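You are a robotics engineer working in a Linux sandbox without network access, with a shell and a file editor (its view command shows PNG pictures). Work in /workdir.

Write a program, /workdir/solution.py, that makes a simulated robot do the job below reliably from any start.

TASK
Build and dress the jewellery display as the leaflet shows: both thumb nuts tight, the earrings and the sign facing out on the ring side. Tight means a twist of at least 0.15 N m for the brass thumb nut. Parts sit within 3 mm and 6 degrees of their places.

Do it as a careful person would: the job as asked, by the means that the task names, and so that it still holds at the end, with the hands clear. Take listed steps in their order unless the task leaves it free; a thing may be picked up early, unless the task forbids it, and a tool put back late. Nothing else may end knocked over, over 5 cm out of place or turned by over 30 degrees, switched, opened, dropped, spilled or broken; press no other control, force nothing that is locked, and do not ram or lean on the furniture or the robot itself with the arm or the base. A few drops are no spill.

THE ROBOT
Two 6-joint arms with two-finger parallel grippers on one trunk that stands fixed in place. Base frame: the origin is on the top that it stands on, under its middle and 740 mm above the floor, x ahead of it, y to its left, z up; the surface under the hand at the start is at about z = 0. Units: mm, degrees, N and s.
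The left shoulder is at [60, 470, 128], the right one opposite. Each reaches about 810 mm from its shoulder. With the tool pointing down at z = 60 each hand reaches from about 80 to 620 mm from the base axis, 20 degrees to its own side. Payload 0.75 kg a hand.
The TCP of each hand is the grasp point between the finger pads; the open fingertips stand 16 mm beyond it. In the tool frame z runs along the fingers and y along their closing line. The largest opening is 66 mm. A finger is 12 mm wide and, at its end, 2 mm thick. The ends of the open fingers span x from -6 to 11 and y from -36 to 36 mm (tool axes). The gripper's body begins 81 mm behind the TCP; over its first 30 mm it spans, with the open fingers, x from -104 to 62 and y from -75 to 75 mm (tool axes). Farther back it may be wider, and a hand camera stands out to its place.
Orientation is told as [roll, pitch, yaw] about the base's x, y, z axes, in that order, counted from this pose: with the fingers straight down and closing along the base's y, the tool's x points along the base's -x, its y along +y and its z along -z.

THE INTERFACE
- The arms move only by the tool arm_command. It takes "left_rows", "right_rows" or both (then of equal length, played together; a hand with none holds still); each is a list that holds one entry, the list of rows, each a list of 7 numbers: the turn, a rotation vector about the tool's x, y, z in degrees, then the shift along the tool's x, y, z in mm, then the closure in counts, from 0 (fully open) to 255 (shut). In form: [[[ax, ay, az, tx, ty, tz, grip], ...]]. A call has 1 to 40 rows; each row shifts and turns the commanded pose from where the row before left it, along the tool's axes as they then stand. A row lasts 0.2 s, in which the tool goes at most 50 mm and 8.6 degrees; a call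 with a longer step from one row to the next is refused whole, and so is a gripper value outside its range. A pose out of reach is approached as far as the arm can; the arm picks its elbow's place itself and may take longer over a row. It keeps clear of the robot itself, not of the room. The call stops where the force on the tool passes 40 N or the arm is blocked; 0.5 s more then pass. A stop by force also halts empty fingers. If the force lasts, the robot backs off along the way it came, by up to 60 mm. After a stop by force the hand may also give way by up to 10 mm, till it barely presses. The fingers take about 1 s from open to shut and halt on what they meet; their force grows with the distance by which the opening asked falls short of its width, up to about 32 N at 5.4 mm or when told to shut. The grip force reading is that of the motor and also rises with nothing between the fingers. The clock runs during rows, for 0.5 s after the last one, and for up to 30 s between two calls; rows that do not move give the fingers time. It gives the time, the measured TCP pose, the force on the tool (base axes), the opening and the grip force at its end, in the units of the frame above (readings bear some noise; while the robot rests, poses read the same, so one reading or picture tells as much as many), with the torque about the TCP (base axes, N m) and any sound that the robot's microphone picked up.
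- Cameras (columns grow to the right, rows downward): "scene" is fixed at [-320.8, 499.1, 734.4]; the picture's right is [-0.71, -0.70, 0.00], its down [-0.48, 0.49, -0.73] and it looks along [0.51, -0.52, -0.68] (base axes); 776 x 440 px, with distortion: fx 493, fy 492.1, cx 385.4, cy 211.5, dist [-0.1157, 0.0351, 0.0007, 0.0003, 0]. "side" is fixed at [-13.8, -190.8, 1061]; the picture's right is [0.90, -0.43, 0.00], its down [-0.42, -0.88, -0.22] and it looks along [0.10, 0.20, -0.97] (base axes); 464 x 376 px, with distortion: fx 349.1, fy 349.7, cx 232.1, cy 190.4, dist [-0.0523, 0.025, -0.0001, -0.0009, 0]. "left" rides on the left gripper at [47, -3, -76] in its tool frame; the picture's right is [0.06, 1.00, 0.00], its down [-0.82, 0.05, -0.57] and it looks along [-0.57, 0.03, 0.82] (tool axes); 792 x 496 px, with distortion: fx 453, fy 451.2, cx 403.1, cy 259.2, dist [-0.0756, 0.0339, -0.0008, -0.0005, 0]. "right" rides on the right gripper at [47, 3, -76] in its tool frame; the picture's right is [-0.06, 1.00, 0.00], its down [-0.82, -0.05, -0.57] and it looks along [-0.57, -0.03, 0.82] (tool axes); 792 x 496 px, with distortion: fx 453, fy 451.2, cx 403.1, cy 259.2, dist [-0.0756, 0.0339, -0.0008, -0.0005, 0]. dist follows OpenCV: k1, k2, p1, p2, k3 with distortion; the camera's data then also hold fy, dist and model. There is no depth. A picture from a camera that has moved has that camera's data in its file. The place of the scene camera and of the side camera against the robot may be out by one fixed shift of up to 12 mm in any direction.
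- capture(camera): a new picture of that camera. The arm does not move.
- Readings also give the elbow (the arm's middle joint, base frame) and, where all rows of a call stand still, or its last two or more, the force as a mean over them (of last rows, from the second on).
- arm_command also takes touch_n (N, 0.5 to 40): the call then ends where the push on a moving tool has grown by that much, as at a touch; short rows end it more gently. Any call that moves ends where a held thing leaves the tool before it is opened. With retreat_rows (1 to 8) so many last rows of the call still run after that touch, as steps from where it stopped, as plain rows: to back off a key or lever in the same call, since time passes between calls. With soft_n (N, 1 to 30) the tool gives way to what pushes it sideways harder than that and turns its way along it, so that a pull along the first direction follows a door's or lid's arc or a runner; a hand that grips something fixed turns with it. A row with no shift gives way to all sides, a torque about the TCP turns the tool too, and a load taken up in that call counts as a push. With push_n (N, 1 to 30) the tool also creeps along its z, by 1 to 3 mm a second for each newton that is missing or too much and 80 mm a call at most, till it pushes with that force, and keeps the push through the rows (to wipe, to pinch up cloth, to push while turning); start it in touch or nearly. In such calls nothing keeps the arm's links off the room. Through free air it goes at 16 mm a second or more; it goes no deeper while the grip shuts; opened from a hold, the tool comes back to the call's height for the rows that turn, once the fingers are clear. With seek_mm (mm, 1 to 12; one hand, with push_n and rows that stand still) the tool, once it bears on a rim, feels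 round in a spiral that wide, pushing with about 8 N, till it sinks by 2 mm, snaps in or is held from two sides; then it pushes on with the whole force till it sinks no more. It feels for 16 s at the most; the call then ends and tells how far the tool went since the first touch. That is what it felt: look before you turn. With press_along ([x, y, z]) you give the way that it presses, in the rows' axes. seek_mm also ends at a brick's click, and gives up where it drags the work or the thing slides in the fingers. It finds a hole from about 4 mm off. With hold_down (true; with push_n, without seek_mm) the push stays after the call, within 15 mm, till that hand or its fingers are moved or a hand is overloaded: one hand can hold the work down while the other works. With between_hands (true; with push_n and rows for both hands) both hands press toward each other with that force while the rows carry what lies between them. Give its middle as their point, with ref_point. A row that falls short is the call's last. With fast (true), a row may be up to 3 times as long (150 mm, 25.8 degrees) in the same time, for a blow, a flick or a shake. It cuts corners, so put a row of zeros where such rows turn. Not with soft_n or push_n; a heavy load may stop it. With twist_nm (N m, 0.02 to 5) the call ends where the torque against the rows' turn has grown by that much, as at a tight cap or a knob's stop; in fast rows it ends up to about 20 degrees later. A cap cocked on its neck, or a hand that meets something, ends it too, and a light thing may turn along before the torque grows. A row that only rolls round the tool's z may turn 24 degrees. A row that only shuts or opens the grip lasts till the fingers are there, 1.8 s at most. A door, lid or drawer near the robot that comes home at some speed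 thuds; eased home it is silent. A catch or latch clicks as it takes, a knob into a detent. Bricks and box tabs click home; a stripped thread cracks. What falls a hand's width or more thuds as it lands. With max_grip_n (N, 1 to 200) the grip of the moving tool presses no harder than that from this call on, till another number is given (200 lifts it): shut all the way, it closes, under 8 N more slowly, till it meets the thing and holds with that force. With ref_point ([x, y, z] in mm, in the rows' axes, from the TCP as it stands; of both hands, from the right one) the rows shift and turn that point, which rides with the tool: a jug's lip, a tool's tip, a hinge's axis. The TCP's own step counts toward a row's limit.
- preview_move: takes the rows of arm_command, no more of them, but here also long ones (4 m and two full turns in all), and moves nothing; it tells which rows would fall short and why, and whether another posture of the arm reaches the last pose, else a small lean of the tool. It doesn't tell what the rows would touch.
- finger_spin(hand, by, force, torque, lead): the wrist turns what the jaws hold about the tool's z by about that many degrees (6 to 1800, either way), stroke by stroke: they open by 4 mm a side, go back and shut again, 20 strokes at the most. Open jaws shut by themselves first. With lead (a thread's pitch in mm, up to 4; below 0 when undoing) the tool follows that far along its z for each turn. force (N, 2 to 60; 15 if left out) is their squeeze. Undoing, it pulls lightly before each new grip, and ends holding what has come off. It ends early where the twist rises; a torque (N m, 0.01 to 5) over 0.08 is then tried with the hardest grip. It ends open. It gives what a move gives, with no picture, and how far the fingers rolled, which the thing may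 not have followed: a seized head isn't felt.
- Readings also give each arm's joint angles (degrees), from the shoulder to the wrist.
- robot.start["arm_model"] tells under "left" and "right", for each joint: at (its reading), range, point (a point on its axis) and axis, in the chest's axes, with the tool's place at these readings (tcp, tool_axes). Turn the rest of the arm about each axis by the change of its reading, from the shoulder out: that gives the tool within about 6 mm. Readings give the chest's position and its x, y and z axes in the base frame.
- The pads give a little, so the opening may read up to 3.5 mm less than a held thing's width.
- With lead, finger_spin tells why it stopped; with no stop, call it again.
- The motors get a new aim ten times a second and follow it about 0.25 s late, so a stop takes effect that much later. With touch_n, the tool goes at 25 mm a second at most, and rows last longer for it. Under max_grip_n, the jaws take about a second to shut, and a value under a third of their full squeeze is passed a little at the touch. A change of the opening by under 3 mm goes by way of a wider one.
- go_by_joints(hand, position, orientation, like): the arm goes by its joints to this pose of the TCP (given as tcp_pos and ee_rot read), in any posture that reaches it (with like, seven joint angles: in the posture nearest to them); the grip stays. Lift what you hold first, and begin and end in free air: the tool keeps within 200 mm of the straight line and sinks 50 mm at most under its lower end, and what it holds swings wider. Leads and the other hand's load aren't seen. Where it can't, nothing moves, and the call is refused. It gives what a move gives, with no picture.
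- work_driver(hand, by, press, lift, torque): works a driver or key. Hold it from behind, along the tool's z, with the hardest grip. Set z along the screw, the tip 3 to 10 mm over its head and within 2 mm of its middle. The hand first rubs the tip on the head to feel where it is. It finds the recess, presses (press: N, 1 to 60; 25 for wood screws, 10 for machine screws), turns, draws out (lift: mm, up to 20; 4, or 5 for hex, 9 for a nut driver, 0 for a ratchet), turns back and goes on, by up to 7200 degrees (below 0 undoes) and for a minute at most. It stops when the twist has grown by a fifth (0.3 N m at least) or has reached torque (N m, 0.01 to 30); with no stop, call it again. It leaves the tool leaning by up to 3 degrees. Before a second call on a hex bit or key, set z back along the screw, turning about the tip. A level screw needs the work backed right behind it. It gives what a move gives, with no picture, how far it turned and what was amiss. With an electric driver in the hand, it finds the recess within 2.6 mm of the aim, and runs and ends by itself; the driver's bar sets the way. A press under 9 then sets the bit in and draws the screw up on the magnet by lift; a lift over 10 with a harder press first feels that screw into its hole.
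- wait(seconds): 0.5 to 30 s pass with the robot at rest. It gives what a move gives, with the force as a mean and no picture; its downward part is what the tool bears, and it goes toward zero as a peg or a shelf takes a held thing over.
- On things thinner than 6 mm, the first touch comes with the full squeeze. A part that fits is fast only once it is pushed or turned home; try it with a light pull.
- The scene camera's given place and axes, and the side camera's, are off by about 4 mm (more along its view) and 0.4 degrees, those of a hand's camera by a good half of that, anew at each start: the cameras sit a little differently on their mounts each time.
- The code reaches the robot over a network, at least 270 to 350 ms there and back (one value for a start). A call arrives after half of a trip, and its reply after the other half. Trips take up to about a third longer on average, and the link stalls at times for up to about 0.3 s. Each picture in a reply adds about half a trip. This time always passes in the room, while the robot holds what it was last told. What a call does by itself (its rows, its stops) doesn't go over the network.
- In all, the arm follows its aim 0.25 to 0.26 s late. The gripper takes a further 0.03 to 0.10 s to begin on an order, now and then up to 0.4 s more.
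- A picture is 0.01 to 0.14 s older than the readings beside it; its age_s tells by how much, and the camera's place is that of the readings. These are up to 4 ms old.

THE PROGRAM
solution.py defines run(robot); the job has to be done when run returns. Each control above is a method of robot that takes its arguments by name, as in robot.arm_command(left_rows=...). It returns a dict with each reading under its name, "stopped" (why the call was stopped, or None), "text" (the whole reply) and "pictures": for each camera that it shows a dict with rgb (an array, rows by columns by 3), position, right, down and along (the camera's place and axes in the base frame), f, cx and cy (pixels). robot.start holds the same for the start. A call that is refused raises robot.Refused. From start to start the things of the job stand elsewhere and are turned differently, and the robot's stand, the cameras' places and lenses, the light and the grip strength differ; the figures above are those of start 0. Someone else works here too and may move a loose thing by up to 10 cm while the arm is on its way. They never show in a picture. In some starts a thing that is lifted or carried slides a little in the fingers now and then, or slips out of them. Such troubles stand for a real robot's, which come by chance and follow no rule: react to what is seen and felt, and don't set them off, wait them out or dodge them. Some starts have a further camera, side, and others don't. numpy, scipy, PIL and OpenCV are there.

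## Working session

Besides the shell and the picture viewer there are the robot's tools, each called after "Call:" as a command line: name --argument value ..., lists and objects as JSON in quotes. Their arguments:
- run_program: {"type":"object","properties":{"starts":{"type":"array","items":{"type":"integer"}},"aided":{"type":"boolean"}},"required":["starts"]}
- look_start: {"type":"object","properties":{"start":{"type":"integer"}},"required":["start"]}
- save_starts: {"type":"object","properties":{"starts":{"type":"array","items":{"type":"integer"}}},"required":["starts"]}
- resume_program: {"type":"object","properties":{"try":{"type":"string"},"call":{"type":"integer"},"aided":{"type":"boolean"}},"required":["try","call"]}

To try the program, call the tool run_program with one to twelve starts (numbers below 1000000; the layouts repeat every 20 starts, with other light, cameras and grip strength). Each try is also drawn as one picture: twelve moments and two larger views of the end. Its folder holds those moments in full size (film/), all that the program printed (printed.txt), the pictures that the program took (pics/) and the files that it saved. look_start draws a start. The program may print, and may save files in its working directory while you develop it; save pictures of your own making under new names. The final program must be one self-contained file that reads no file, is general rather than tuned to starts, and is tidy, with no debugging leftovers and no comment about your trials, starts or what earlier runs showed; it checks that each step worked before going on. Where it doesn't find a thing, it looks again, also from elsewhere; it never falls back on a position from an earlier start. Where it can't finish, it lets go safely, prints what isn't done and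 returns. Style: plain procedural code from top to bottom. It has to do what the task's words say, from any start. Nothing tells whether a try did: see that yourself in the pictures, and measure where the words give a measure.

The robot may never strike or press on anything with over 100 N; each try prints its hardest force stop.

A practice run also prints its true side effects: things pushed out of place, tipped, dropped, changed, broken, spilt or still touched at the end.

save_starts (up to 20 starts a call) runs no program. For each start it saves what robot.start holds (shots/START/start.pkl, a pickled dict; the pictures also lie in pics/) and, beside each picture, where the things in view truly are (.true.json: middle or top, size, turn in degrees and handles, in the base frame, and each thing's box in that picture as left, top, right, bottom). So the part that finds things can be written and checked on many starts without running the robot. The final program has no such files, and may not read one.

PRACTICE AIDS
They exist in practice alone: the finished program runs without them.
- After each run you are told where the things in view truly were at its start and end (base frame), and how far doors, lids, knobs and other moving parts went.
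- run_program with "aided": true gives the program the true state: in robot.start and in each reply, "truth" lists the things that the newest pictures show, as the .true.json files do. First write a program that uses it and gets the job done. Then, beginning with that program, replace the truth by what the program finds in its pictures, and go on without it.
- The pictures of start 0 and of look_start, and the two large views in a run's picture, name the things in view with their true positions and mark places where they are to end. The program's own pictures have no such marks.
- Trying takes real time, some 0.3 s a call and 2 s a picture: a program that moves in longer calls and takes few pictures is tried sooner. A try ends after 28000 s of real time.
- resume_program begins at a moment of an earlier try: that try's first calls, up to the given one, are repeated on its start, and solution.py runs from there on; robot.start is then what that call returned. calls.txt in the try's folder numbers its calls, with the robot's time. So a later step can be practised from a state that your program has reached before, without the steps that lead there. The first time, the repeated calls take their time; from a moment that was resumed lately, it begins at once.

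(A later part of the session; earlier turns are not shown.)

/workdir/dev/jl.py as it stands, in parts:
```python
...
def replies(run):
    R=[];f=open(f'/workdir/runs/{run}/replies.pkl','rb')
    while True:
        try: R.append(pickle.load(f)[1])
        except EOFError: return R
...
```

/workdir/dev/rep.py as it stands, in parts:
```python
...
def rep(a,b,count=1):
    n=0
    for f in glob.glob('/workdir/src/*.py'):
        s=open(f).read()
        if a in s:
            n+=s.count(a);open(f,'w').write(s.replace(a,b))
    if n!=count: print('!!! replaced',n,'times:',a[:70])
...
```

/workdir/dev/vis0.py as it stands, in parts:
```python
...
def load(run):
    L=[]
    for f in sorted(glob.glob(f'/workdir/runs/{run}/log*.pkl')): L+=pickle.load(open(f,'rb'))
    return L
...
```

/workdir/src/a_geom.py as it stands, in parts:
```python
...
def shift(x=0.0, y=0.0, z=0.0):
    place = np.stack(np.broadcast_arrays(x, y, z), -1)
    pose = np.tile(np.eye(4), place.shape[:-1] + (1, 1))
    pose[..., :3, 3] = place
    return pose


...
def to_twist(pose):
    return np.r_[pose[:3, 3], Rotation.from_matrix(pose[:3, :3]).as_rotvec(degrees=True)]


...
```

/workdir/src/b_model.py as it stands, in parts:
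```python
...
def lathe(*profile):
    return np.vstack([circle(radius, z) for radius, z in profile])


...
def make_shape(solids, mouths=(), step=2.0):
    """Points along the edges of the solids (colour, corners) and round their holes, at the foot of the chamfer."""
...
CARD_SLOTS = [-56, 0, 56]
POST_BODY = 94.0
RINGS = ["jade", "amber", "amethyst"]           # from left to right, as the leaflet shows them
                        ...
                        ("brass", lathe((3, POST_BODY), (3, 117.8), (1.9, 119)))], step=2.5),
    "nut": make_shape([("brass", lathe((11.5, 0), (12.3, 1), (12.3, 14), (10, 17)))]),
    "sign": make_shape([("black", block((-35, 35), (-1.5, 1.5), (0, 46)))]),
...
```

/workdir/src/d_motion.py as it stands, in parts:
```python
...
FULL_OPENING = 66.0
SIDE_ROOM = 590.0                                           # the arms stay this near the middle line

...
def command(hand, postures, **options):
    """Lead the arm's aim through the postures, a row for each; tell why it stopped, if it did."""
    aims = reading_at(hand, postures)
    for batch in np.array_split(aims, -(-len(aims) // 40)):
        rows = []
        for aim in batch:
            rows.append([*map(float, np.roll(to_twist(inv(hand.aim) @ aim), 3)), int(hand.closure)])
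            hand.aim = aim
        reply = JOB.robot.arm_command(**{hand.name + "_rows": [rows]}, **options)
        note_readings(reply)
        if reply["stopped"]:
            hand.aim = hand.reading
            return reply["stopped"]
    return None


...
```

```bash
cd /workdir; cat src/g_handle.py src/y_dev.py dev/x2.py dev/x3.py; cat dev/lg dev/pl.py dev/rep.py
```

```text
# ---------------------------------------------------------------------------
# Picking parts up and setting them in
# ---------------------------------------------------------------------------

ROUND = range(0, 360, 15)

# For each kind: its width between the fingers, the height at which they pinch it, and the turns that leave it alike.
HOLDS = {
    "cone": (16, 22, ROUND), "sign": (3, 33, [0]), "post": (20, 55, [0, 90, 180, 270]),
    "shelf": (36, 6.5, [0, 180]), "nut": (24.6, 6, ROUND),
    **{stone: (24.6, 5, ROUND) for stone in RINGS}, **{stone: (1.6, 55, [0]) for stone in CARDS},
}
FINGER_ROOM = 20.0                      # how much wider than a part the fingers open


def pinch_point(kind):
    """The spot between the pads that holds a part; a nut is held on the axis that the wrist turns about."""
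    return shift(0.5 if kind == "nut" else 3.3, 0, 13)


def grips(kind):
    """The tool poses in a part's frame by which it can be held, each with its cost."""
    _, height, turns = HOLDS[kind]
    tilts = (0,) if kind == "nut" else range(-48, 49, 6)
    return [(shift(z=height) @ turn(Z, yaw) @ turn(Y, tilt) @ DOWN @ inv(pinch_point(kind)), (tilt / 14) ** 2)
            for yaw in ((0,) if 180 in turns else (0, 180)) for tilt in tilts]


def standoff(part):
    """How far the tool backs off till the fingers are clear of the part."""
    return part.shape.corners[:, 2].max() - HOLDS[part.kind][1] + 35 + 25 * (part.kind in RINGS)


def strain(hand, poses, part, rise, near):
    """How awkward each tool pose is for taking or leaving the part; infinite where it can't be done."""
    joints = arm_joints(hand, np.array([poses, shift(z=rise) @ poses, poses @ shift(z=-standoff(part))]))
    margin = joint_margin(joints).min(0)
    costs = np.full(len(poses), np.inf)
    able = (margin > 3) & (np.ptp(joints, axis=0).max(1) < 50)
    if able.any():
        posture, width = joints[0, able], HOLDS[part.kind][0] + FINGER_ROOM
        room = clearance(hand, posture, width, skip=[part, *near], floor=-20).clip(0.1, 30)
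        free = (clearance(hand, posture, width) > 0) & (room > 4)
        costs[able] = np.where(free, 40 / margin[able] + 60 / room + (posture[:, 3] / 50) ** 2, np.inf)
    return costs


def carriers(node):
    return [thing for thing in JOB.things if rides_on(node.on, thing)]


def plan_move(part, seat):
    """The easiest way for one hand to take the part to the seat, or None."""
    turns = turn(Z, np.array(HOLDS[part.kind][2], float))
    plans = []
    for hand, (grip, cost) in product(JOB.hands, grips(part.kind)):
        taking = strain(hand, world(part) @ turns @ grip, part, 25, carriers(part))
        if taking.min() < np.inf:
            leaving = strain(hand, world(seat) @ turns @ grip, part, seat.depth + 22, carriers(seat))
            plans.append(Record(hand=hand, grip=grip, take=turns[taking.argmin()], leave=turns[leaving.argmin()],
                                cost=cost + taking.min() + leaving.min()))
    return min([plan for plan in plans if plan.cost < np.inf], key=lambda plan: plan.cost, default=None)


def measure(hands, things, free, reaches=(24, 12, 6, 3)):
    """Fit the things to new pictures from these hands; give those, and the map from the room to the first hand."""
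    pictures = [look(hand) for hand in hands]
    told = hands[0].pose
    fit(things, pictures, free + [(hand, OF_HAND) for hand in hands], reaches)
    log("measure", *[to_twist(inv(tool_pose(h, h.joints)) @ h.pose) for h in hands], *["%s %.2f %.2f" % (t.name, *support(t, [p])) for p in pictures for t in things])
    snapshot("measure", pictures, things)
    return [keep(picture) for picture in pictures], told @ inv(hands[0].pose)


def square_to_pads(hand, grip):
    """A held part lies flat between the pads: it can only have slid along them or swung about the pinch."""
    part = hand.held
    pinch = pinch_point(part.kind)
    slide = to_twist(inv(pinch) @ hand.pinch.pose @ part.pose @ grip @ pinch) * [1, 0, 1, 0, 1, 0]
    hand.pinch.pose, part.pose = pinch, from_twist(slide) @ inv(grip @ pinch)


def pick_up(part, plan):
    hand, width = plan.hand, HOLDS[part.kind][0]
    part.pose = part.pose @ plan.take
    stand_back(other_hand(hand))
    hand.closure = 0
    travel(hand, arm_joints(hand, world(part) @ plan.grip @ shift(z=-standoff(part))))
    things = [part] + carriers(part)
    free = [(part, IN_SLOT), (part.on, ON_TABLE)] if part.on else [(part, ON_TABLE)]
    pictures, to_hand = measure([hand], things, free)
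    hand.closure = closure_for(width + FINGER_ROOM)
    goal, pads = to_hand @ world(part) @ plan.grip, [pinch_point(part.kind)[:3, 3]]
    settle(hand, goal @ shift(z=10 - standoff(part)), pads, 2.5)
    glide(hand, goal, 40)
    log("at grip", to_twist(inv(goal) @ hand.pose))
    if np.abs((inv(goal) @ hand.pose)[:3, 3]).max() > 1.2:
        settle(hand, goal, pads, 1.2)
    pictures, to_hand = measure([hand], things, free)
    attach(part, hand.pinch)
    log("before closing", to_twist(hand.pinch.pose @ part.pose @ plan.grip))
    hand.held = part
    square_to_pads(hand, plan.grip)
    set_fingers(hand, 255)
    log("gripped", part.name, hand.width, DEV.reply[hand.name + "_gripper_force"])
    glide(hand, shift(*25 * world(part)[:3, 2]) @ hand.pose, 30)
    log("lifted", hand.width)


def bring_watcher(part, postures):
    """Bring the free hand to where its camera sees the most of the held part and of what lies beneath it."""
    holder = part.on.on
    hand = other_hand(holder)
    near = 130 + 0.9 * part.shape.radius
    options = viewpoints(hand, [world(part)[:3, 3]], (near, near + 130), (35, 75), 12000, postures)[:80]
    scores = []
    for joints in options:
        picture = imagined_picture(hand, joints)
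        picture.screens += JOB.things + holder.body
        own, rest = (edges_in_view(thing, picture) for thing in (part, JOB.base))
        scores.append((own.length @ own.seen) * own.seen.mean() * (0.2 + rest.seen.mean()))
    log("watcher", len(options), max(scores, default=0))
    if not scores:
        return [holder]
    hand.closure = 0
    travel(hand, options[np.argmax(scores / (1 + 0.03 * effort(hand, options)))])
    return [holder, hand]


def set_in(part, seat, plan):
    hand = plan.hand

    def tool_at(height, to_hand=np.eye(4)):
        return to_hand @ world(seat) @ shift(z=height) @ plan.leave @ inv(hand.pinch.pose @ part.pose)

    travel(hand, arm_joints(hand, tool_at(seat.depth + 22)))
    hands = bring_watcher(part, [hand.joints, *arm_joints(hand, tool_at(0) @ shift(z=[0, -standoff(part)]))])
    beneath = [t for t in JOB.things if t in carriers(seat) or t.kind in ("post", "shelf") and rides_on(t, JOB.base)]
    below = [(thing, IN_SEAT if thing.on else ON_TABLE) for thing in beneath]
    half = {"shelf": 112, "sign": 35}.get(part.kind, 23 * (part.kind in CARDS))
    for attempt in range(4):
        square_to_pads(hand, plan.grip)
        pictures, to_hand = measure(hands, [part] + beneath, [(hand.pinch, IN_HAND)] + below)
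        tips = carry(hand.pinch.pose @ part.pose, [[-half, 0, 0], [half, 0, 0]])
        miss = landing_miss(hand, tool_at(seat.depth, to_hand), tips)
        log("in hand", to_twist(hand.pinch.pose @ part.pose @ plan.grip), "miss", miss)
        if attempt and miss < 1.0:
            break
        settle(hand, tool_at(seat.depth, to_hand), tips, 0.6, 7)
    lower(hand, tool_at(seat.depth - 4, to_hand), tips)
    log("entered", to_twist(inv(to_hand @ world(seat) @ plan.leave) @ world(part)), hand.force)
    glide(hand, tool_at(-6, to_hand), 15)
    log("pressed", to_twist(inv(to_hand @ world(seat) @ plan.leave) @ world(part)), hand.force)
    relax(hand)
    if part.kind == "nut":
        tighten(hand, part, seat, hands, beneath)
    set_fingers(hand, closure_for(HOLDS[part.kind][0] + FINGER_ROOM))
    hand.held, part.on, part.pose = None, seat.on, seat.pose
    glide(hand, hand.pose @ shift(z=-standoff(part)), 50)
    pictures, to_hand = measure(hands, [part] + beneath, [(part, [1, 1, 3, 2, 2, 2])] + below)
    log("placed", part.name, to_twist(inv(seat.pose) @ part.pose))
    log_truth(part)


import pickle, time, traceback, io
np.set_printoptions(suppress=True, linewidth=250, precision=2)
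DEV = Record(file=None, clock=0, pics={}, npic=0, ncall=0, nsnap=0, truth=None, quiet=False, keep=[])
def log(*a):
    s = "%6.1f c%d p%d " % (DEV.clock, DEV.ncall, DEV.npic) + " ".join("%.2f" % v if isinstance(v, (float, np.floating)) else str(np.array(v) if isinstance(v, (list, tuple)) else v) for v in a)
    if DEV.file: DEV.file.write(s + "\n"); DEV.file.flush()
    elif not DEV.quiet: print(s)
class Saver(pickle.Pickler):
    def persistent_id(self, o):
        if isinstance(o, Proxy): return ("robot", 0)
        if isinstance(o, np.ndarray) and o.ndim >= 2 and o.dtype == np.uint8:
            return ("rgb", DEV.pics.get(o[::40, ::40].tobytes(), None)) if o.ndim == 3 else ("map", 0)
        if isinstance(o, Record) and hasattr(o, "hulls"):
            for k, v in SHAPES.items():
                if v is o: return ("shape", k)
def snapshot(tag, *extra):
    if DEV.file:
        DEV.nsnap += 1
        with open("snap%03d.pkl" % DEV.nsnap, "wb") as f: Saver(f).dump((JOB, extra))
        log("SNAP", DEV.nsnap, tag)
class Proxy:
    def __init__(self, robot):
        self.r, self.start, self.Refused = robot, robot.start, robot.Refused
        for c, p in robot.start.get("pictures", {}).items(): DEV.pics[p["rgb"][::40, ::40].tobytes()] = c
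        self.f = open("trace.txt", "w"); self.g = open("replies.pkl", "wb")
        pickle.dump(("start", {k: v for k, v in robot.start.items() if k != "pictures"}), self.g)
    def __getattr__(self, name):
        def call(**kw):
            r = getattr(self.r, name)(**kw)
            DEV.ncall += 1
            DEV.clock = r.get("clock", DEV.clock)
            DEV.truth = r.get("truth", DEV.truth)
            DEV.reply = r
            pickle.dump((name, {k: v for k, v in r.items() if k != "pictures"}), self.g); self.g.flush()
            for c, p in r.get("pictures", {}).items():
                DEV.pics[p["rgb"][::40, ::40].tobytes()] = DEV.npic; DEV.npic += 1
            h = "left" if "left_rows" in kw else "right" if "right_rows" in kw else kw.get("hand")
            odd = [l for l in r["text"].split("\n") if not l.startswith(("clock", "left_", "right_", "chest", "left joints", "right joints"))]
            self.f.write("%d %.1f %s %s %s %s\n" % (DEV.ncall, DEV.clock, name, {k: len(v[0]) if "_rows" in k and k != "retreat_rows" else v for k, v in kw.items()},
                [r.get(h + k) for k in ("_tcp_pos", "_ee_rot", "_wrist_force", "_wrist_torque", "_width", "_gripper_force")] if h else "", odd if h else "")); self.f.flush()
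            if h and odd: log("NOTE", name, h, " | ".join(odd)[:400])
            return r
        return call
def restore(robot, blob):
    import base64, zlib
    class U(pickle.Unpickler):
        def persistent_load(self, k):
            if k[0] == "shape": return SHAPES[k[1]]
            if k[0] == "rgb": return np.zeros((496, 792, 3), np.uint8)
    vars(JOB).update(vars(U(io.BytesIO(zlib.decompress(base64.b64decode(blob)))).load()[0]))
    JOB.robot = robot
    for h in JOB.hands: note_pose(h, h.reading)
def log_truth(part):
    T = [t for t in DEV.truth or [] if isinstance(t, dict)]
    B = [t for t in T if t["name"] == "display base"]
    if B:
        B = shift(*B[0]["centre"][:2]) @ turn(Z, B[0]["yaw"])
        for t in T:
            c = carry(inv(B), [t["centre"]])[0]
            if part.kind in t["name"] and abs(c[0]) < 140 and abs(c[1]) < 65:
                log("TRUTH", t["name"], c, wrapped(t["yaw"] - heading(B)), {k: v for k, v in t.items() if k not in ("name", "centre", "size", "yaw", "box")})
def wrap(fn):
    def run(robot):
        DEV.file = open("log.txt", "w")
        try: fn(Proxy(robot))
        except Exception: log(traceback.format_exc()); print(traceback.format_exc()[-200:]); snapshot("crash")
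        log("END cpu", time.process_time())
    return run
def kinds(kind):
    return [t for t in JOB.things if t.kind == kind]

def put(kind, seat):
    plans = [(plan_move(part, seat), part) for part in kinds(kind) if not rides_on(part, JOB.base)]
    plan, part = min([p for p in plans if p[0]], key=lambda p: p[0].cost)
    log("PLAN", part.name, plan.hand.name, plan.cost, 180 - lean(plan.grip))
    pick_up(part, plan)
    set_in(part, seat, plan)
    return part

def run(robot):
    set_up(robot)
    base = JOB.base = make_thing("base", "base", shift(360, 0))
    leaflet = find_leaflet()
    JOB.things.append(leaflet)
    calibrate(base)
    JOB.things.append(base)
    pictures = find_parts()
    fit([leaflet], pictures, [(leaflet, [10, 10, 0.1, 0.1, 0.1, 2])], (24, 10, 3))
    snapshot("found", pictures)
    cones = [put("cone", Record(pose=shift(*at, 18), on=base, depth=8)) for at in HOLES]
    for stone, cone in zip(RINGS, cones):
        put(stone, Record(pose=shift(z=12), on=cone, depth=42))
    put("sign", Record(pose=shift(*SIGN_SLOT, 16), on=base, depth=10))
    posts = [put("post", Record(pose=shift(*at, 8), on=base, depth=18)) for at in SOCKETS]
def kinds(kind):
    return [t for t in JOB.things if t.kind == kind]

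def put(kind, seat):
    plans = [(plan_move(part, seat), part) for part in kinds(kind) if not rides_on(part, JOB.base)]
    plan, part = min([p for p in plans if p[0]], key=lambda p: p[0].cost)
    log("PLAN", part.name, plan.hand.name, plan.cost, 180 - lean(plan.grip))
    pick_up(part, plan)
    set_in(part, seat, plan)
    return part

def run(robot):
    restore(robot, STATE)
    base = JOB.base
    posts = sorted(kinds("post"), key=lambda t: t.pose[0, 3])
    for p, at in zip(posts, SOCKETS): p.pose = shift(*at, 10)
    shelf = put("shelf", Record(pose=shift(0, 36, 104), on=base, depth=25))
    for p in posts:
        put("nut", Record(pose=shift(z=110), on=p, depth=9))
    for stone, x in zip(CARDS, CARD_SLOTS):
        put(stone, Record(pose=shift(x, 0, 6), on=shelf, depth=10))

def tighten(hand, part, seat, hands, beneath):
    def report(tag, r):
        note_readings(r)
        log(tag, to_twist(inv(world(seat)) @ hand.pose)[:3], hand.joints, r[hand.name + "_wrist_force"], r[hand.name + "_wrist_torque"], hand.width)
        look(hands[-1]); log_truth(part)
    report("start", DEV.reply)
    for k in range(6):
        r = JOB.robot.finger_spin(hand=hand.name, by=720, force=15, torque=0.25, lead=1.0)
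        report("spin", r)
        if r["stopped"] or "tight" in r["text"] or "twist" in r["text"]: break
    hand.aim = hand.reading
    hand.closure = closure_for(hand.width)
    report("still", JOB.robot.arm_command(**{hand.name + "_rows": [[[0, 0, 0, 0, 0, 0, hand.closure]]]}))
#!/bin/bash
# lg RUN [from-pattern] : compact log
f=/workdir/runs/$1/log.txt
sed -n "/${2:-SNAP 1 found}/,\$p" $f | grep -v 'SNAP.*measure' | sed -E 's/ +/ /g; s/\[ /[/g; s/ \]/]/g; s/(^|[^0-9])0\./\1./g; s/^ ?([0-9]+)\.[0-9] /\1 /'
from core import *
from fake0 import fake
DEV.quiet=True
def layout(s):
    r=fake(pickle.load(open(f'/workdir/shots/{s}/start.pkl','rb')));set_up(r);JOB.things.append(find_leaflet())
    T=true_things(truths(s));C=[t for t in T if t.kind in CARDS+['sign']];sg=[t for t in C if t.kind=='sign'][0]
    rack=make_thing('rack','rack',sg.pose@shift(-37,-35,-8));JOB.things+=T+[rack]
    for t in C:
        if t is not sg: t.pose=t.pose@turn(X,-5)
        attach(t,rack)
    JOB.base=[t for t in T if t.kind=='base'][0];return r
if __name__=='__main__':
  for s in range(20):
    layout(s);base=JOB.base;o=[];t0=time.time()
    def put(kind,seat):
        plans=[(plan_move(p,seat),p) for p in JOB.things if p.kind==kind and not rides_on(p,base)]
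        if not plans: o.append(kind[:3]+' ?');return make_thing('x',kind,seat.pose,seat.on)
        plan,part=min(plans,key=lambda p:p[0].cost if p[0] else 1e9)
        o.append('%s %s%d/%d'%(kind[:3],plan.hand.name[0],round(180-lean(plan.grip)),plan.cost) if plan else kind[:3].upper()+' --')
        part.on,part.pose=seat.on,seat.pose;return part
    cones=[put("cone",Record(pose=shift(*at,18),on=base,depth=8)) for at in HOLES]
    for stone,cone in zip(RINGS,cones): put(stone,Record(pose=shift(z=12),on=cone,depth=42))
    put("sign",Record(pose=shift(*SIGN_SLOT,16),on=base,depth=10))
    posts=[put("post",Record(pose=shift(*at,8),on=base,depth=18)) for at in SOCKETS]
    sh=put('shelf',Record(pose=shift(0,36,103),on=base,depth=24))
    for x,_ in SOCKETS: put('nut',Record(pose=shift(x,0,16),on=sh,depth=8))
    for k,x in zip(CARDS,CARD_SLOTS): put(k,Record(pose=shift(x,0,6),on=sh,depth=10))
    print(s,' '.join(o),'%.0fs'%(time.time()-t0))
import glob
def rep(a,b,count=1):
    n=0
    for f in glob.glob('/workdir/src/*.py'):
        s=open(f).read()
        if a in s:
            n+=s.count(a);open(f,'w').write(s.replace(a,b))
    if n!=count: print('!!! replaced',n,'times:',a[:70])
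def redef(src):
    import re
    for part in re.split(r'\n\n\n(?=def )',src.strip('\n')):
        name=re.match(r'def (\w+)',part).group(1);n=0
        for f in glob.glob('/workdir/src/*.py'):
            s=open(f).read();m=re.search(r'^def %s\(.*?\n\n\n'%name,s,re.S|re.M)
            if m: n+=1;open(f,'w').write(s[:m.start()]+part+'\n\n\n'+s[m.end():])
        if n!=1: print('!!! redef',name,n)
```

```bash
cd /workdir; cat dev/core.py dev/ov.py dev/jl.py dev/fake0.py; ls runs; ls runs/012_start2; dev/lg 012_start2 PLAN | cut -c1-260 | grep -v settle | head -120
```

```text
import glob,pickle,sys,os,json
for _f in sorted(glob.glob('/workdir/src/[a-y]_*.py')): exec(compile(open(_f).read(),_f,'exec'))
np.set_printoptions(suppress=True,linewidth=200,precision=2)
def draw(pic,things,k=1,gam=.7,box=None):
    im=(255*(pic.rgb[:,:,::-1]/255)**gam).astype(np.uint8)
    x0,y0,x1,y1=box or (0,0,im.shape[1],im.shape[0])
    im=cv2.resize(im[y0:y1,x0:x1],None,fx=k,fy=k,interpolation=cv2.INTER_CUBIC if k>1 else cv2.INTER_AREA)
    for t in things:
        e=edge_candidates(t,pic,3)
        ok=(e.weights*(np.abs(e.offsets)<1.6)).max(1)
        for p,o in zip(e.pixels,ok):
            c=(0,255,0) if o>.5 else (0,255,255) if o>.2 else (0,0,255)
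            cv2.circle(im,tuple(int(v) for v in (((p-[x0,y0])+.5)*k-.5)*16),14,c,-1,cv2.LINE_AA,4)
    return im
def hs(ims):
    H=max(i.shape[0] for i in ims);return np.hstack([np.pad(i,((0,H-i.shape[0]),(0,3),(0,0))) for i in ims])
def vs(ims):
    H=max(i.shape[1] for i in ims);return np.vstack([np.pad(i,((0,3),(0,H-i.shape[1]),(0,0))) for i in ims])
def grid(ims,n,out='/workdir/v/a.png'): cv2.imwrite(out,vs([hs(ims[i:i+n]) for i in range(0,len(ims),n)]))
def campose(c):
    T=shift(*c['position']);T[:3,:3]=Rotation.from_matrix(np.array([c['right'],c['down'],c['along']]).T).as_matrix();return T
def truths(s):
    T={}
    for f in glob.glob(f'/workdir/shots/{s%20}/pics/*.true.json'):
        for t in json.load(open(f))['things']: T[(t['name'],tuple(t['centre']))]=t
    return [T[k] for k in sorted(T)]
def mount0(s):
    T=shift(47.2,-3*s,-75.9);T[:3,:3]=Rotation.from_matrix(np.array([[.06*s,.9982,0],[-.817,.049*s,-.5746],[-.5736,.0345*s,.8184]]).T).as_matrix();return T
def picfiles(run):
    F=sorted(glob.glob(f'/workdir/runs/{run}/pics/*.png'),key=lambda f:int(os.path.basename(f).split('_')[0]))
    return F[len(F)-open(f'/workdir/runs/{run}/trace.txt').read().count(' capture '):]
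def picdata(f):
    d=json.load(open(f[:-4]+'.json'));d['rgb']=cv2.imread(f)[:,:,::-1].copy();return d
def loadsnap(run,n):
    files=picfiles(run)
    class U(pickle.Unpickler):
        def persistent_load(self,k):
            if k[0]=='shape': return SHAPES[k[1]]
            if k[0]=='rgb' and k[1] is None: return np.zeros((496,792,3),np.uint8)
            if k[0]=='rgb': return cv2.imread(files[k[1]] if isinstance(k[1],int) else f'/workdir/runs/{run}/pics/000_{k[1]}.png')[:,:,::-1].copy()
    job,extra=U(open(f'/workdir/runs/{run}/snap{n:03d}.pkl','rb')).load()
    vars(JOB).update(vars(job))
    for e in extra:
        for p in e if isinstance(e,list) else [e]:
            if hasattr(p,'maps'): p.maps={}
    return extra
def named(n): return [t for t in JOB.things if t.name==n][0]
KIND={'display base':'base','slotted shelf':'shelf','ring cone':'cone','square post':'post','brass thumb nut':'nut','small sign':'sign','jade ring':'jade','amber ring':'amber','amethyst ring':'amethyst'}
def true_things(ts):
    out=[]
    for i,t in enumerate(ts):
        k=KIND.get(t['name']) or (t['name'].split()[0] if 'earring' in t['name'] else None)
        if k is None: continue
        if k not in SHAPES: k='card'
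        out.append(make_thing(t['name']+str(i),k,shift(t['centre'][0],t['centre'][1],t['foot_top_z'][0])@turn(Z,t['yaw'])))
    return out
def pix_rays(p,step):
    H,W=p.rgb.shape[:2];g=np.stack(np.meshgrid(np.arange(0.,W,step),np.arange(0.,H,step)),-1)
    r=cv2.undistortPoints(((g-p.centre)/p.focal).reshape(-1,1,2),np.eye(3),np.array(p.dist,float))[:,0]
    return carry(world(p),900*np.c_[r,np.ones(len(r))]),g.shape[:2]
def gather(p,things,C):
    pts,sh=pix_rays(p,2);eye=world(p)[:3,3];M=[]
    for t in things:
        if norm(world(t)[:3,3]-eye)>480 or not to_pixels(p,carry(world(t),t.shape.points))[1].any(): continue
        cols=list(dict.fromkeys(t.shape.colour))
        for k,hl in enumerate(t.shape.hulls):
            s=make_thing('x','x',world(t),None,Record(**dict(vars(t.shape),hulls=[hl])))
            m=hidden_by(s,eye,pts,0).reshape(sh);M.append((t,list(COLOURS)[cols[min(k,len(cols)-1)]],m))
    tot=sum(m.astype(int) for _,_,m in M);T=tint(cv2.GaussianBlur(p.rgb.astype(np.float32),(0,0),.8))[::2,::2]-p.white
    clear=cv2.erode(blind_map(p),np.ones((15,15),np.uint8))[::2,::2]>0
    for t,c,m in M:
        m=cv2.erode(np.uint8(m&(tot==1)&clear),np.ones((3,3),np.uint8))>0;v=T[m]
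        if c in('jade','amber','amethyst'): v=v[norm(v[:,:2],axis=1)>.15]
        C.setdefault(c,[]).append(v[np.random.permutation(len(v))[:60]])
    return T,tot,clear,pts,sh
def scatter(C,out='/workdir/v/a.png'):
    col=dict(table=(255,200,120),walnut=(20,60,140),beech=(120,220,240),white=(255,255,255),brass=(0,200,160),kraft=(200,120,255),black=(128,128,128),jade=(0,255,0),amber=(0,120,255),amethyst=(255,0,200),turquoise=(255,255,0),carnelian=(0,0,255),lapis=(255,0,0))
    ims=[]
    for (i,j),(xr,yr) in zip(((0,1),(0,2),(1,2)),(((-1.2,1.4),(1,-2.2)),((-1.2,1.4),(.5,-2.7)),((-1.8,.8),(.5,-2.7)))):
        im=np.zeros((640,520,3),np.uint8)
        for v in np.arange(-3,2,.2):
            x=int((v-xr[0])*200);y=int((yr[0]-v)*200);cv2.line(im,(x,0),(x,640),(40,40,40));cv2.line(im,(0,y),(640,y),(40,40,40));cv2.putText(im,'%.1f'%v,(x,10),0,.3,(255,255,255));cv2.putText(im,'%.1f'%v,(0,y),0,.3,(255,255,255))
        for c,v in C.items():
            v=np.vstack(v);v=v[np.random.permutation(len(v))[:3000]];x=((v[:,i]-xr[0])*200).astype(int).clip(0,519);y=((yr[0]-v[:,j])*200).astype(int).clip(0,639);im[y,x]=col[c]
        ims.append(im)
    grid(ims,3,out)
def truth_here(s):
    T=true_things(truths(s));B=[t for t in T if t.kind=='base'][0];M=named('base').pose@inv(B.pose)
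    for t in T: t.pose=M@t.pose
    return T
def rectify(p,pose,xs,zs,k=5,axes=(0,2),off=0):
    u,v=np.meshgrid(np.arange(xs[0],xs[1],1/k),np.arange(zs[1],zs[0],-1/k));P=np.full(u.shape+(3,),float(off));P[...,axes[0]]=u;P[...,axes[1]]=v
    im=sample(p.rgb,to_pixels(p,carry(pose,P))[0])[:,:,::-1];im=(255*(im/255)**.6).astype(np.uint8).copy()
    for x in range(-(-xs[0]//10)*10,xs[1],10):
        for z in range(-(-zs[0]//10)*10,zs[1],10): cv2.circle(im,(int((x-xs[0])*k),int((zs[1]-z)*k)),1,(0,0,255) if x and z else (0,255,0),-1)
    return im
from core import *
import re
# ov.py RUN K pic... : overlays of the measure snapshots that end at these picture counts
run=sys.argv[1];k=float(sys.argv[2]);L=open(f'/workdir/runs/{run}/log.txt').read();ims=[]
for p in sys.argv[3:]:
    n=int(re.findall(r' p%s SNAP (\d+) measure'%p,L)[-1]);P,T=loadsnap(run,n)[:2]
    for pic in P:
        if k>0: ims.append(draw(pic,T,k))
        else:
            u,v=to_pixels(pic,carry(world(T[0]),[T[0].shape.middle*.6]))[0][0].astype(int);r=int(200/-k);u=np.clip(u,r,792-r);v=np.clip(v,r,496-r);ims.append(draw(pic,T,-k,.7,(u-r,v-r,u+r,v+r)))
grid(ims,int(1620/(792*k)) if k>0 else 4)
from core import *
import re
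def replies(run):
    R=[];f=open(f'/workdir/runs/{run}/replies.pkl','rb')
    while True:
        try: R.append(pickle.load(f)[1])
        except EOFError: return R
if __name__=='__main__':
  run=sys.argv[1];L=open(f'/workdir/runs/{run}/log.txt').read();R=replies(run);loadsnap(run,1)
  for hn,c in zip(re.findall(r'PLAN .*(left|right)',L),re.findall(r' c(\d+) p\d+ entered',L)):
    c=int(c);h=JOB.hands[hn=='right'];k=c-1
    while hn+'_tcp_pos' not in R[k]: k-=1
    q=[true_joints(h,read_pose(hn,R[i])) for i in(k,c,c+1)];print(hn,q[0].round(),q[1]-q[0],q[2]-q[1])
  S=np.array([[float(v) for v in (m[0]+' '+m[1]).split()] for m in re.findall(r'settle ([\d.]+) \[([^\]]*)\]',L)]);print(len(S),np.median(S[:,0]),np.median(np.abs(S[:,1:]),0)*1.48)
from core import *
import core
def fake(st):
    st=dict(st);aim={h:read_pose(h,st) for h in('left','right')}
    def arm_command(**kw):
        for h in aim:
            for row in kw.get(h+'_rows',[[]])[0]:
                assert norm(row[:3])<8.6 and norm(row[3:6])<50,row
                aim[h]=aim[h]@from_twist(np.roll(row[:6],3));st['clock']+=.2
            st[h+'_tcp_pos']=aim[h][:3,3];st[h+'_ee_rot']=Rotation.from_matrix((aim[h]@DOWN)[:3,:3]).as_euler('xyz',degrees=True)
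        st['clock']+=.9
        return dict(st,stopped=None)
    def capture(camera):
        C=aim[camera]@mount0(1 if camera=='left' else -1)
        return {'pictures':{camera:dict(st['pictures'][camera],position=C[:3,3],right=C[:3,0],down=C[:3,1],along=C[:3,2])}}
    return Record(start=dict(st),arm_command=arm_command,capture=capture,st=st)
if __name__=='__main__':
    r=fake(pickle.load(open('/workdir/shots/11/start.pkl','rb')));set_up(r);JOB.things.append(make_thing("leaflet", "leaflet", shift(560, 0)))
    survey(TABLE_SPOTS,2);print(r.st['clock'])
002_start11
003_start0
004_start0
004_start14
004_start25
005_start0
006_start25
007_start25
008_start11
008_start19
008_start2
009_start11
010_start0
010_start1
010_start2
010_start3
010_start4
010_start5
010_start6
010_start7
010_start8
010_start9
011_start2
012_start2
calls.txt
film
film.png
log.txt
pics
printed.txt
replies.pkl
snap001.pkl
snap002.pkl
snap003.pkl
snap004.pkl
snap005.pkl
snap006.pkl
snap007.pkl
snap008.pkl
snap009.pkl
snap010.pkl
snap011.pkl
snap012.pkl
snap013.pkl
snap014.pkl
snap015.pkl
snap016.pkl
snap017.pkl
snap018.pkl
snap019.pkl
solution.py
trace.txt
 .0 c0 p0 PLAN shelf 1 right 7.87 6.00
837 c3 p1 measure [.19 .03 .44 .02 .03 -.] shelf 1 .94 .36
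844 c6 p1 at grip [.36 -.38 -.33 -.29 .14 .54]
844 c7 p2 measure [.11 -.02 .31 .04 .05 -.] shelf 1 .94 .41
844 c7 p2 before closing [-.14 .47 .45 .17 -.09 -.61]
847 c8 p2 gripped shelf 1 35.40 33.30
849 c9 p2 lifted 35.40
853 c10 p2 watcher 80 484.94
859 c13 p4 measure [1.61 .15 .25 .05 .18 -.08] [1.1 -.01 -1.33 .09 -.03 .01] shelf 1 .86 .40 base .91 .07 post 2 .00 .00 post 3 .00 .00 shelf 1 .55 .99 base .95 .55 post 2 .81 .52 post 3 .00 .00
859 c13 p4 in hand [-.04 .12 .39 -.06 -.37 -.52] miss 7.87
867 c18 p6 measure [1.03 -.08 -.61 .08 -.04 -.05] [.74 -.13 -1.07 .13 -.07 -.03] shelf 1 .86 .40 base .94 .08 post 2 .00 .00 post 3 .00 .00 shelf 1 .69 .99 base .94 .40 post 2 .85 .39 post 3 .00 .00
867 c18 p6 in hand [.09 .11 .38 -.16 -.4 -.49] miss 2.06
875 c23 p8 measure [1.11 .03 -.43 .08 -.03 -.06] [.71 -.05 -1.13 .1 -.06 -.02] shelf 1 .85 .40 base .94 .07 post 2 .00 .00 post 3 .00 .00 shelf 1 .70 .99 base .94 .40 post 2 .85 .39 post 3 .00 .00
875 c23 p8 in hand [.08 .11 .36 -.16 -.38 -.47] miss .86
879 c24 p8 entered [-.61 1.21 19.16 .68 .64 -.02] [-6.1 -11.3 -3.7]
881 c25 p8 pressed [1.2 -.24 .9 -.02 -.37 -.02] [6.9 13. 6.1]
886 c30 p10 measure [.47 .22 .06 .09 -.19 -.09] [.43 .07 -.11 .12 -.02 -.01] shelf 1 .82 .36 base .95 .10 post 2 .61 .08 post 3 .00 .00 shelf 1 .69 .99 base .94 .36 post 2 .80 .18 post 3 .44 .08
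886 c30 p10 placed shelf 1 [-.45 -.03 .85 -.03 .24 -.27]
886 c30 p10 TRUTH slotted shelf [-.42 36.22 113.] .00 {'tilt': 0, 'foot_top_z': [105.0, 121.0]}
886 c30 p10 PLAN nut 8 left 19.37 .00
895 c33 p11 measure [.21 -.05 .89 -. .05 .] nut 8 .70 1.00
900 c35 p11 at grip [.06 -.06 -.01 -.06 -.2 .06]
900 c36 p12 measure [.13 .02 -1.77 .16 .02 -.] nut 8 .61 1.00
900 c36 p12 before closing [-1.93 -.21 2.66 -.1 .17 .86]
902 c37 p12 gripped nut 8 23.50 33.20
904 c38 p12 lifted 23.50
910 c39 p12 watcher 80 37.22
917 c42 p14 measure [-.76 -1.02 -1. .35 -.02 .08] [.61 .76 -1.46 -.09 -.19 -.27] nut 8 .49 .70 base .95 .08 shelf 1 .74 .08 post 2 .45 .02 post 3 .00 .00 nut 8 .89 .60 base .96 .10 shelf 1 .89 .31 post 2 .73 .33 post 3 .00 .00
917 c42 p14 in hand [-3.07 -.11 -.11 -.17 2.82 .01] miss .22
932 c50 p16 measure [-.94 -1.24 -.1 .12 -.03 -.04] [.68 .87 -1.63 . -.14 -.13] nut 8 .48 .69 base .95 .08 shelf 1 .73 .08 post 2 .00 .00 post 3 .00 .00 nut 8 .69 .55 base .96 .10 shelf 1 .87 .27 post 2 .67 .28 post 3 .00 .00
932 c50 p16 in hand [-2.94 -.06 -.4 -.31 3.43 .04] miss .82
935 c51 p16 entered [.79 -.05 6.92 .47 .18 .21] [-2.5 2.9 1.1]
937 c52 p16 pressed [-1.32 -1.38 6.04 -.93 .98 -.04] [2.7 -4. 14.2]
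938 c53 p16 start [3.99 -.58 24.55] [-53.35 20.88 77.35 2.35 82.77 -136.23] [-2.8 2.2 -3.7] [-.08 -.14 .09] 23.60
938 c54 p17 TRUTH brass thumb nut [-110.43 37.82 136.] -164.00 {'tilt': 1, 'foot_top_z': [127.0, 144.0]}
967 c55 p17 NOTE finger_spin left fingers rolled: 208.0 | strokes: 2 | stopped: the grip shut on nothing
967 c55 p17 spin [-4.32 8.22 23.93] [-52.12 20.93 77.41 3.02 82.56 113.04] [.5 -.6 .5] [.02 .1 -.08] .20
967 c56 p18 TRUTH brass thumb nut [-112.31 28.53 135.] -23.00 {'tilt': 4, 'foot_top_z': [126.0, 145.0]}
969 c57 p18 still [-4.32 8.22 23.93] [-52.12 20.93 77.41 3.02 82.56 113.04] [.9 -1.4 1.6] [-.05 .06 -.01] .20
969 c58 p19 TRUTH brass thumb nut [-112.31 28.53 135.] -23.00 {'tilt': 4, 'foot_top_z': [126.0, 145.0]}
973 c62 p21 measure [1.42 -.8 .59 -.1 -.08 -.01] [.88 .38 -1.72 -.03 -.23 -.16] nut 8 .64 1.00 base .90 .65 shelf 1 .49 .34 post 2 .60 .05 post 3 .00 .00 nut 8 .84 1.00 base .96 .10 shelf 1 .88 .26 post 2 .76 .27 post 3 .00 .00
973 c62 p21 placed nut 8 [.49 -.57 6.5 .11 -.85 .1]
973 c62 p21 TRUTH brass thumb nut [-111.3 36.71 135.] -23.00 {'tilt': 0, 'foot_top_z': [126.0, 143.0]}
973 c62 p21 PLAN nut 7 right 19.98 .00
988 c65 p22 measure [-.06 -.06 1.48 -.06 .05 -.01] nut 7 .70 1.00
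995 c68 p22 at grip [-.23 2.37 .53 -.03 -.1 .72]
1000 c71 p23 measure [.09 -.03 -.98 -.08 .02 -.] nut 7 .61 1.00
1000 c71 p23 before closing [-.75 .48 3.09 -.12 .24 .27]
1002 c72 p23 gripped nut 7 23.40 32.70
1004 c73 p23 lifted 23.40
1008 c74 p23 watcher 22 35.17
1016 c77 p25 measure [.68 .16 -.54 .07 -.04 .12] [.53 -.92 -.26 -.05 -.22 -.45] nut 7 .55 .76 base .88 .39 shelf 1 .76 .62 post 2 .00 .00 post 3 .38 .10 nut 7 .86 .74 base .88 .15 shelf 1 .88 .16 post 2 .00 .00 post 3 .55 .35
1016 c77 p25 in hand [.11 -.1 1.19 -.43 -3.09 .] miss 8.65
1030 c85 p27 measure [.78 .32 -.39 .17 .09 .07] [.48 -.57 -.53 -.03 -.2 -.36] nut 7 .51 .82 base .87 .43 shelf 1 .74 .61 post 2 .00 .00 post 3 .33 .07 nut 7 .87 .71 base .91 .15 shelf 1 .86 .16 post 2 .00 .00 post 3 .53 .33
1030 c85 p27 in hand [.98 -.51 .92 -.32 -6.48 .01] miss 1.38
1036 c89 p29 measure [1. .3 -.34 .21 .08 .09] [.4 -.38 -.88 -.07 -.21 -.34] nut 7 .51 .82 base .88 .40 shelf 1 .70 .57 post 2 .00 .00 post 3 .18 .04 nut 7 .82 .71 base .91 .15 shelf 1 .85 .16 post 2 .00 .00 post 3 .54 .32
1036 c89 p29 in hand [1.09 -.43 .93 -.32 -6.87 -.06] miss .35
1040 c90 p29 entered [-1.55 .03 9.28 . .17 -.2] [-4.6 -8.3 3.]
1042 c91 p29 pressed [2.14 -.63 6.85 -.51 -1.23 -.22] [2.5 4. 15.2]
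1043 c92 p29 start [-3.04 -1.18 26.51] [56.68 20.26 78.04 -2.56 86.84 -25.11] [.2 .6 -2.1] [.04 -.07 .11] 23.40
1043 c93 p30 TRUTH brass thumb nut [-114.28 36.34 135.] -23.00 {'tilt': 1, 'foot_top_z': [126.0, 144.0]}
1043 c93 p30 TRUTH brass thumb nut [111.58 34.86 137.] 104.00 {'tilt': 5, 'foot_top_z': [128.0, 147.0]}
1108 c94 p30 NOTE finger_spin right fingers rolled: 326.0 | strokes: 6
1108 c94 p30 spin [-3.71 -.44 24.62] [56.15 20.06 78.66 -1.5 85.77 175.13] [1.7 3.6 1.2] [-.09 .01 .] 57.10
1108 c95 p31 TRUTH brass thumb nut [-111.3 36.71 135.] -23.00 {'tilt': 0, 'foot_top_z': [126.0, 143.0]}
1108 c95 p31 TRUTH brass thumb nut [112.45 35.97 135.] 134.00 {'tilt': 0, 'foot_top_z': [127.0, 143.0]}
1186 c96 p31 NOTE finger_spin right fingers rolled: 15.0 | strokes: 3
1186 c96 p31 spin [-3.59 4.31 29.06] [55.44 20.15 77.64 -1.17 86.42 175.04] [.5 1. 2.] [-.07 .1 .05] 66.00
1186 c97 p32 TRUTH brass thumb nut [-111.3 36.71 135.] -23.00 {'tilt': 0, 'foot_top_z': [126.0, 143.0]}
1186 c97 p32 TRUTH brass thumb nut [112.45 35.97 135.] 121.00 {'tilt': 0, 'foot_top_z': [127.0, 143.0]}
1224 c98 p32 NOTE finger_spin right fingers rolled: 3.0 | strokes: 3 | stopped: the arm has no room for the strokes
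1224 c98 p32 spin [-1.57 4.94 27.16] [54.85 20.49 77.53 -.29 87.01 138.86] [4. 5.4 .5] [.09 -.02 .11] 24.00
1224 c99 p33 TRUTH brass thumb nut [-111.3 36.71 135.] -23.00 {'tilt': 0, 'foot_top_z': [126.0, 143.0]}
1224 c99 p33 TRUTH brass thumb nut [112.96 40.06 135.] 121.00 {'tilt': 2, 'foot_top_z': [126.0, 144.0]}
1226 c100 p33 still [-1.11 5.39 27.24] [54.86 20.51 77.49 -.5 87.12 138.89] [2.9 4. -.3] [.11 -.01 .07] 24.10
1226 c101 p34 TRUTH brass thumb nut [-111.3 36.71 135.] -23.00 {'tilt': 0, 'foot_top_z': [126.0, 143.0]}
1226 c101 p34 TRUTH brass thumb nut [111.84 40.94 135.] 121.00 {'tilt': 2, 'foot_top_z': [126.0, 144.0]}
1230 c105 p36 measure [-.74 -.54 -.46 -.26 -.14 -.04] [.35 -.12 -.84 -.04 -.37 -.37] nut 7 .49 1.00 base .90 .05 shelf 1 .83 .09 post 2 .00 .00 post 3 .00 .00 nut 7 .91 1.00 base .89 .15 shelf 1 .87 .14 post 2 .00 .00 post 3 .57 .27
1230 c105 p36 placed nut 7 [-.05 .31 6.84 1.1 -.56 -.17]
1230 c105 p36 TRUTH brass thumb nut [-111.3 36.71 135.] -23.00 {'tilt': 0, 'foot_top_z': [126.0, 143.0]}
1230 c105 p36 TRUTH brass thumb nut [112.45 35.97 135.] 121.00 {'tilt': 0, 'foot_top_z': [127.0, 143.0]}
1230 c105 p36 PLAN turquoise right 13.04 24.00
1245 c108 p37 measure [.01 -.11 -.09 -.04 .03 .03] turquoise .17 .63 rack 0 .92 .39
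1246 c109 p37 NOTE arm_command right the right upper arm leant on something, up to 53 N | hardest press of base, trunk or arm so far: 52 N | stops so far: 1 | stopped in row 3 (right hand): the arm was blocked (upper arm on something outside); the commanded po
1246 c109 p37 Traceback (most recent call last):
 File "solution.py", line 1251, in run
 try: fn(Proxy(robot))
 ~~^^^^^^^^^^^^^^
 File "solution.py", line 1275, in run
 put(stone, Record(pose=shift(x, 0, 6), on=shelf, depth=10))
 ~~~^^^^^^^^^^^^^^^^^^^^^^^^^^^^^^^^^^^^^^^^^^^^^^^^^^^^^^^^
 File "solution.py", line 1262, in put
 pick_up(part, plan)
 ~~~~~~~^^^^^^^^^^^^
 File "solution.py", line 1116, in pick_up
 ~~~~~~^^^^^^^^^^^^^^^^^^^^^^^^^^^^^^^^^^^^^^^^^^^^^^^^^^^^^^
 raise Trouble(stopped)
<run_path>.Trouble: stopped in row 3 (right hand): the arm was blocked (upper arm on something outside); the commanded pose is now the measured one

1246 c109 p37 SNAP 19 crash
1246 c109 p37 END cpu 11.15
```

View /workdir/start0/pics/000_scene.png

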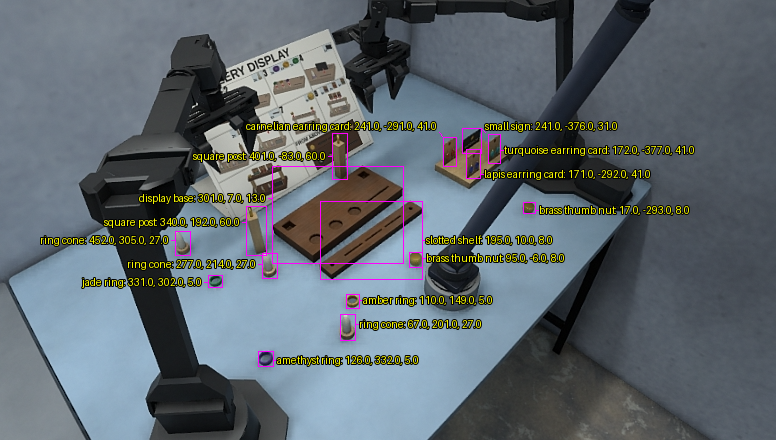

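```bash
cd /workdir/dev; python - <<'E'
from rep import *
rep('POST_BODY = 94.0','POST_BODY = 95.0')
rep('''make_shape([("brass", lathe((11.5, 0), (12.3, 1), (12.3, 14), (10, 17)))]),''','''make_shape([("brass", lathe((11.05, 0), (12.5, 3.7), (12.5, 13.8), (10.3, 16.8))),
                       ("brass", lathe((10.3, 16.8), (10.5, 16.9)))]),''')
rep('SIDE_ROOM = 590.0','SIDE_ROOM = 578.0')
rep('np.roll(to_twist(inv(hand.aim) @ aim), 3))','np.roll(to_twist(inv(hand.aim) @ aim), 3).round(5))')
rep('shift(0.5 if kind == "nut" else 3.3, 0, 13)','shift(1.0 if kind == "nut" else 3.3, 0, 13)')
E
cd ..; grep -n "SNAP" runs/012_start2/log.txt | head -8; sed -n '360,400p' runs/012_start2/calls.txt | cut -c1-150; grep -n finger_spin runs/012_start2/trace.txt | cut -c1-300; python - <<'E'
import pickle
f=open('/workdir/runs/012_start2/replies.pkl','rb')
R=[]
while True:
    try:R.append(pickle.load(f))
    except EOFError:break
print(R[52][1]['text']); print(R[52][1].keys()); print(R[52][1]['truth'][:3])
E
```

```text
3: 837.5 c3 p1 SNAP 1 measure
8: 844.6 c7 p2 SNAP 2 measure
14: 859.5 c13 p4 SNAP 3 measure
20: 867.6 c18 p6 SNAP 4 measure
26: 875.7 c23 p8 SNAP 5 measure
31: 886.5 c30 p10 SNAP 6 measure
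36: 895.2 c33 p11 SNAP 7 measure
40: 900.0 c36 p12 SNAP 8 measure
360 820.5 s arm_command
361 821.9 s arm_command
362 823.3 s arm_command
363 826.4 s arm_command
364 826.7 s capture
365 827.2 s capture
366 833.6 s arm_command
367 837.5 s arm_command
368 837.8 s capture
369 840.3 s arm_command
370 842.5 s arm_command
371 844.6 s arm_command
372 844.9 s capture
373 847.0 s arm_command
374 849.1 s arm_command
375 853.2 s arm_command
376 859.5 s arm_command
377 859.9 s capture
378 860.3 s capture
379 863.1 s arm_command
380 865.3 s arm_command
381 867.6 s arm_command
382 868.0 s capture
383 868.4 s capture
384 871.2 s arm_command
385 873.5 s arm_command
386 875.7 s arm_command
387 876.0 s capture
388 876.5 s capture
389 879.0 s arm_command
390 881.8 s arm_command
391 883.1 s arm_command
392 884.4 s arm_command
393 886.5 s arm_command
394 886.8 s capture
395 887.3 s capture
396 892.2 s arm_command
397 895.2 s arm_command
398 895.5 s capture
399 897.9 s arm_command
400 900.0 s arm_command
55:55 967.6 finger_spin {'hand': 'left', 'by': 720, 'force': 15, 'torque': 0.25, 'lead': 1.0} [[349.0, 117.5, 144.3], [-2.6, 3.9, -166.7], [0.5, -0.6, 0.5], [0.02, 0.1, -0.08], 0.2, 20.9] ['fingers rolled: 208.0', 'strokes: 2', 'stopped: the grip shut on nothing']
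94:94 1108.3 finger_spin {'hand': 'right', 'by': 720, 'force': 15, 'torque': 0.25, 'lead': 1.0} [[309.9, -101.0, 144.6], [3.7, -3.6, -117.3], [1.7, 3.6, 1.2], [-0.09, 0.01, 0.0], 57.1, 0.0] ['fingers rolled: 326.0', 'strokes: 6']
96:96 1186.0 finger_spin {'hand': 'right', 'by': 720, 'force': 15, 'torque': 0.25, 'lead': 1.0} [[314.6, -101.8, 149.0], [3.4, -3.3, -118.0], [0.5, 1.0, 2.0], [-0.07, 0.1, 0.05], 65.9, 0.0] ['fingers rolled: 15.0', 'strokes: 3']
98:98 1224.7 finger_spin {'hand': 'right', 'by': 720, 'force': 15, 'torque': 0.25, 'lead': 1.0} [[315.0, -104.0, 146.9], [-0.4, -4.7, -82.4], [4.0, 5.4, 0.5], [0.09, -0.02, 0.11], 24.0, 12.4] ['fingers rolled: 3.0', 'strokes: 3', 'stopped: the arm has no room for the strokes']
clock: 937.5
left_tcp_pos: [339.5, 110.0, 144.7]
left_ee_rot: [-2.2, -3.3, 81.7]
left_wrist_force: [2.7, -4.0, 14.2]
left_wrist_torque: [0.11, 0.4, -0.06]
left_width: 23.6
left_gripper_force: 32.8
left_joint angles: [53.9, 20.6, 0.0, 77.8, -3.9, 82.4, 136.0]
left_elbow: [153.9, 339.6, 389.5]
right_tcp_pos: [261.7, 27.4, 219.9]
right_ee_rot: [37.5, -30.0, 18.1]
right_wrist_force: [-1.6, -1.2, 1.4]
right_wrist_torque: [0.04, -0.01, -0.06]
right_width: 66.2
right_gripper_force: 0.1
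right_joint angles: [65.3, 7.7, 0.0, 93.9, 13.1, 32.9, 28.7]
right_elbow: [100.7, -380.0, 417.0]
left joints allow a turn about the tool's z of: [310.0, -30.0]
chest position: [0.1, -0.1, 128.1]
chest axes: [[1.0, 0.0, 0.0001], [0.0, 1.0, 0.0], [-0.0001, 0.0, 1.0]]
dict_keys(['stopped', 'text', 'clock', 'left_tcp_pos', 'left_ee_rot', 'left_wrist_force', 'left_wrist_torque', 'left_width', 'left_gripper_force', 'left_joint angles', 'left_elbow', 'right_tcp_pos', 'right_ee_rot', 'right_wrist_force', 'right_wrist_torque', 'right_width', 'right_gripper_force', 'right_joint angles', 'right_elbow', "left joints allow a turn about the tool's z of", 'chest position', 'chest axes', 'truth'])
[{'name': 'display base', 'centre': [288.0, 8.0, 13.0], 'size': [270.0, 124.0, 26.0], 'yaw': -97.0, 'tilt': 0, 'foot_top_z': [0.0, 26.0]}, {'name': 'square post', 'centre': [338.0, 114.0, 69.0], 'size': [20.0, 20.0, 119.0], 'yaw': -98.0, 'tilt': 1, 'foot_top_z': [10.0, 129.0]}, {'name': 'square post', 'centre': [310.0, -108.0, 70.0], 'size': [20.0, 20.0, 119.0], 'yaw': 83.0, 'tilt': 1, 'foot_top_z': [10.0, 129.0]}]
```

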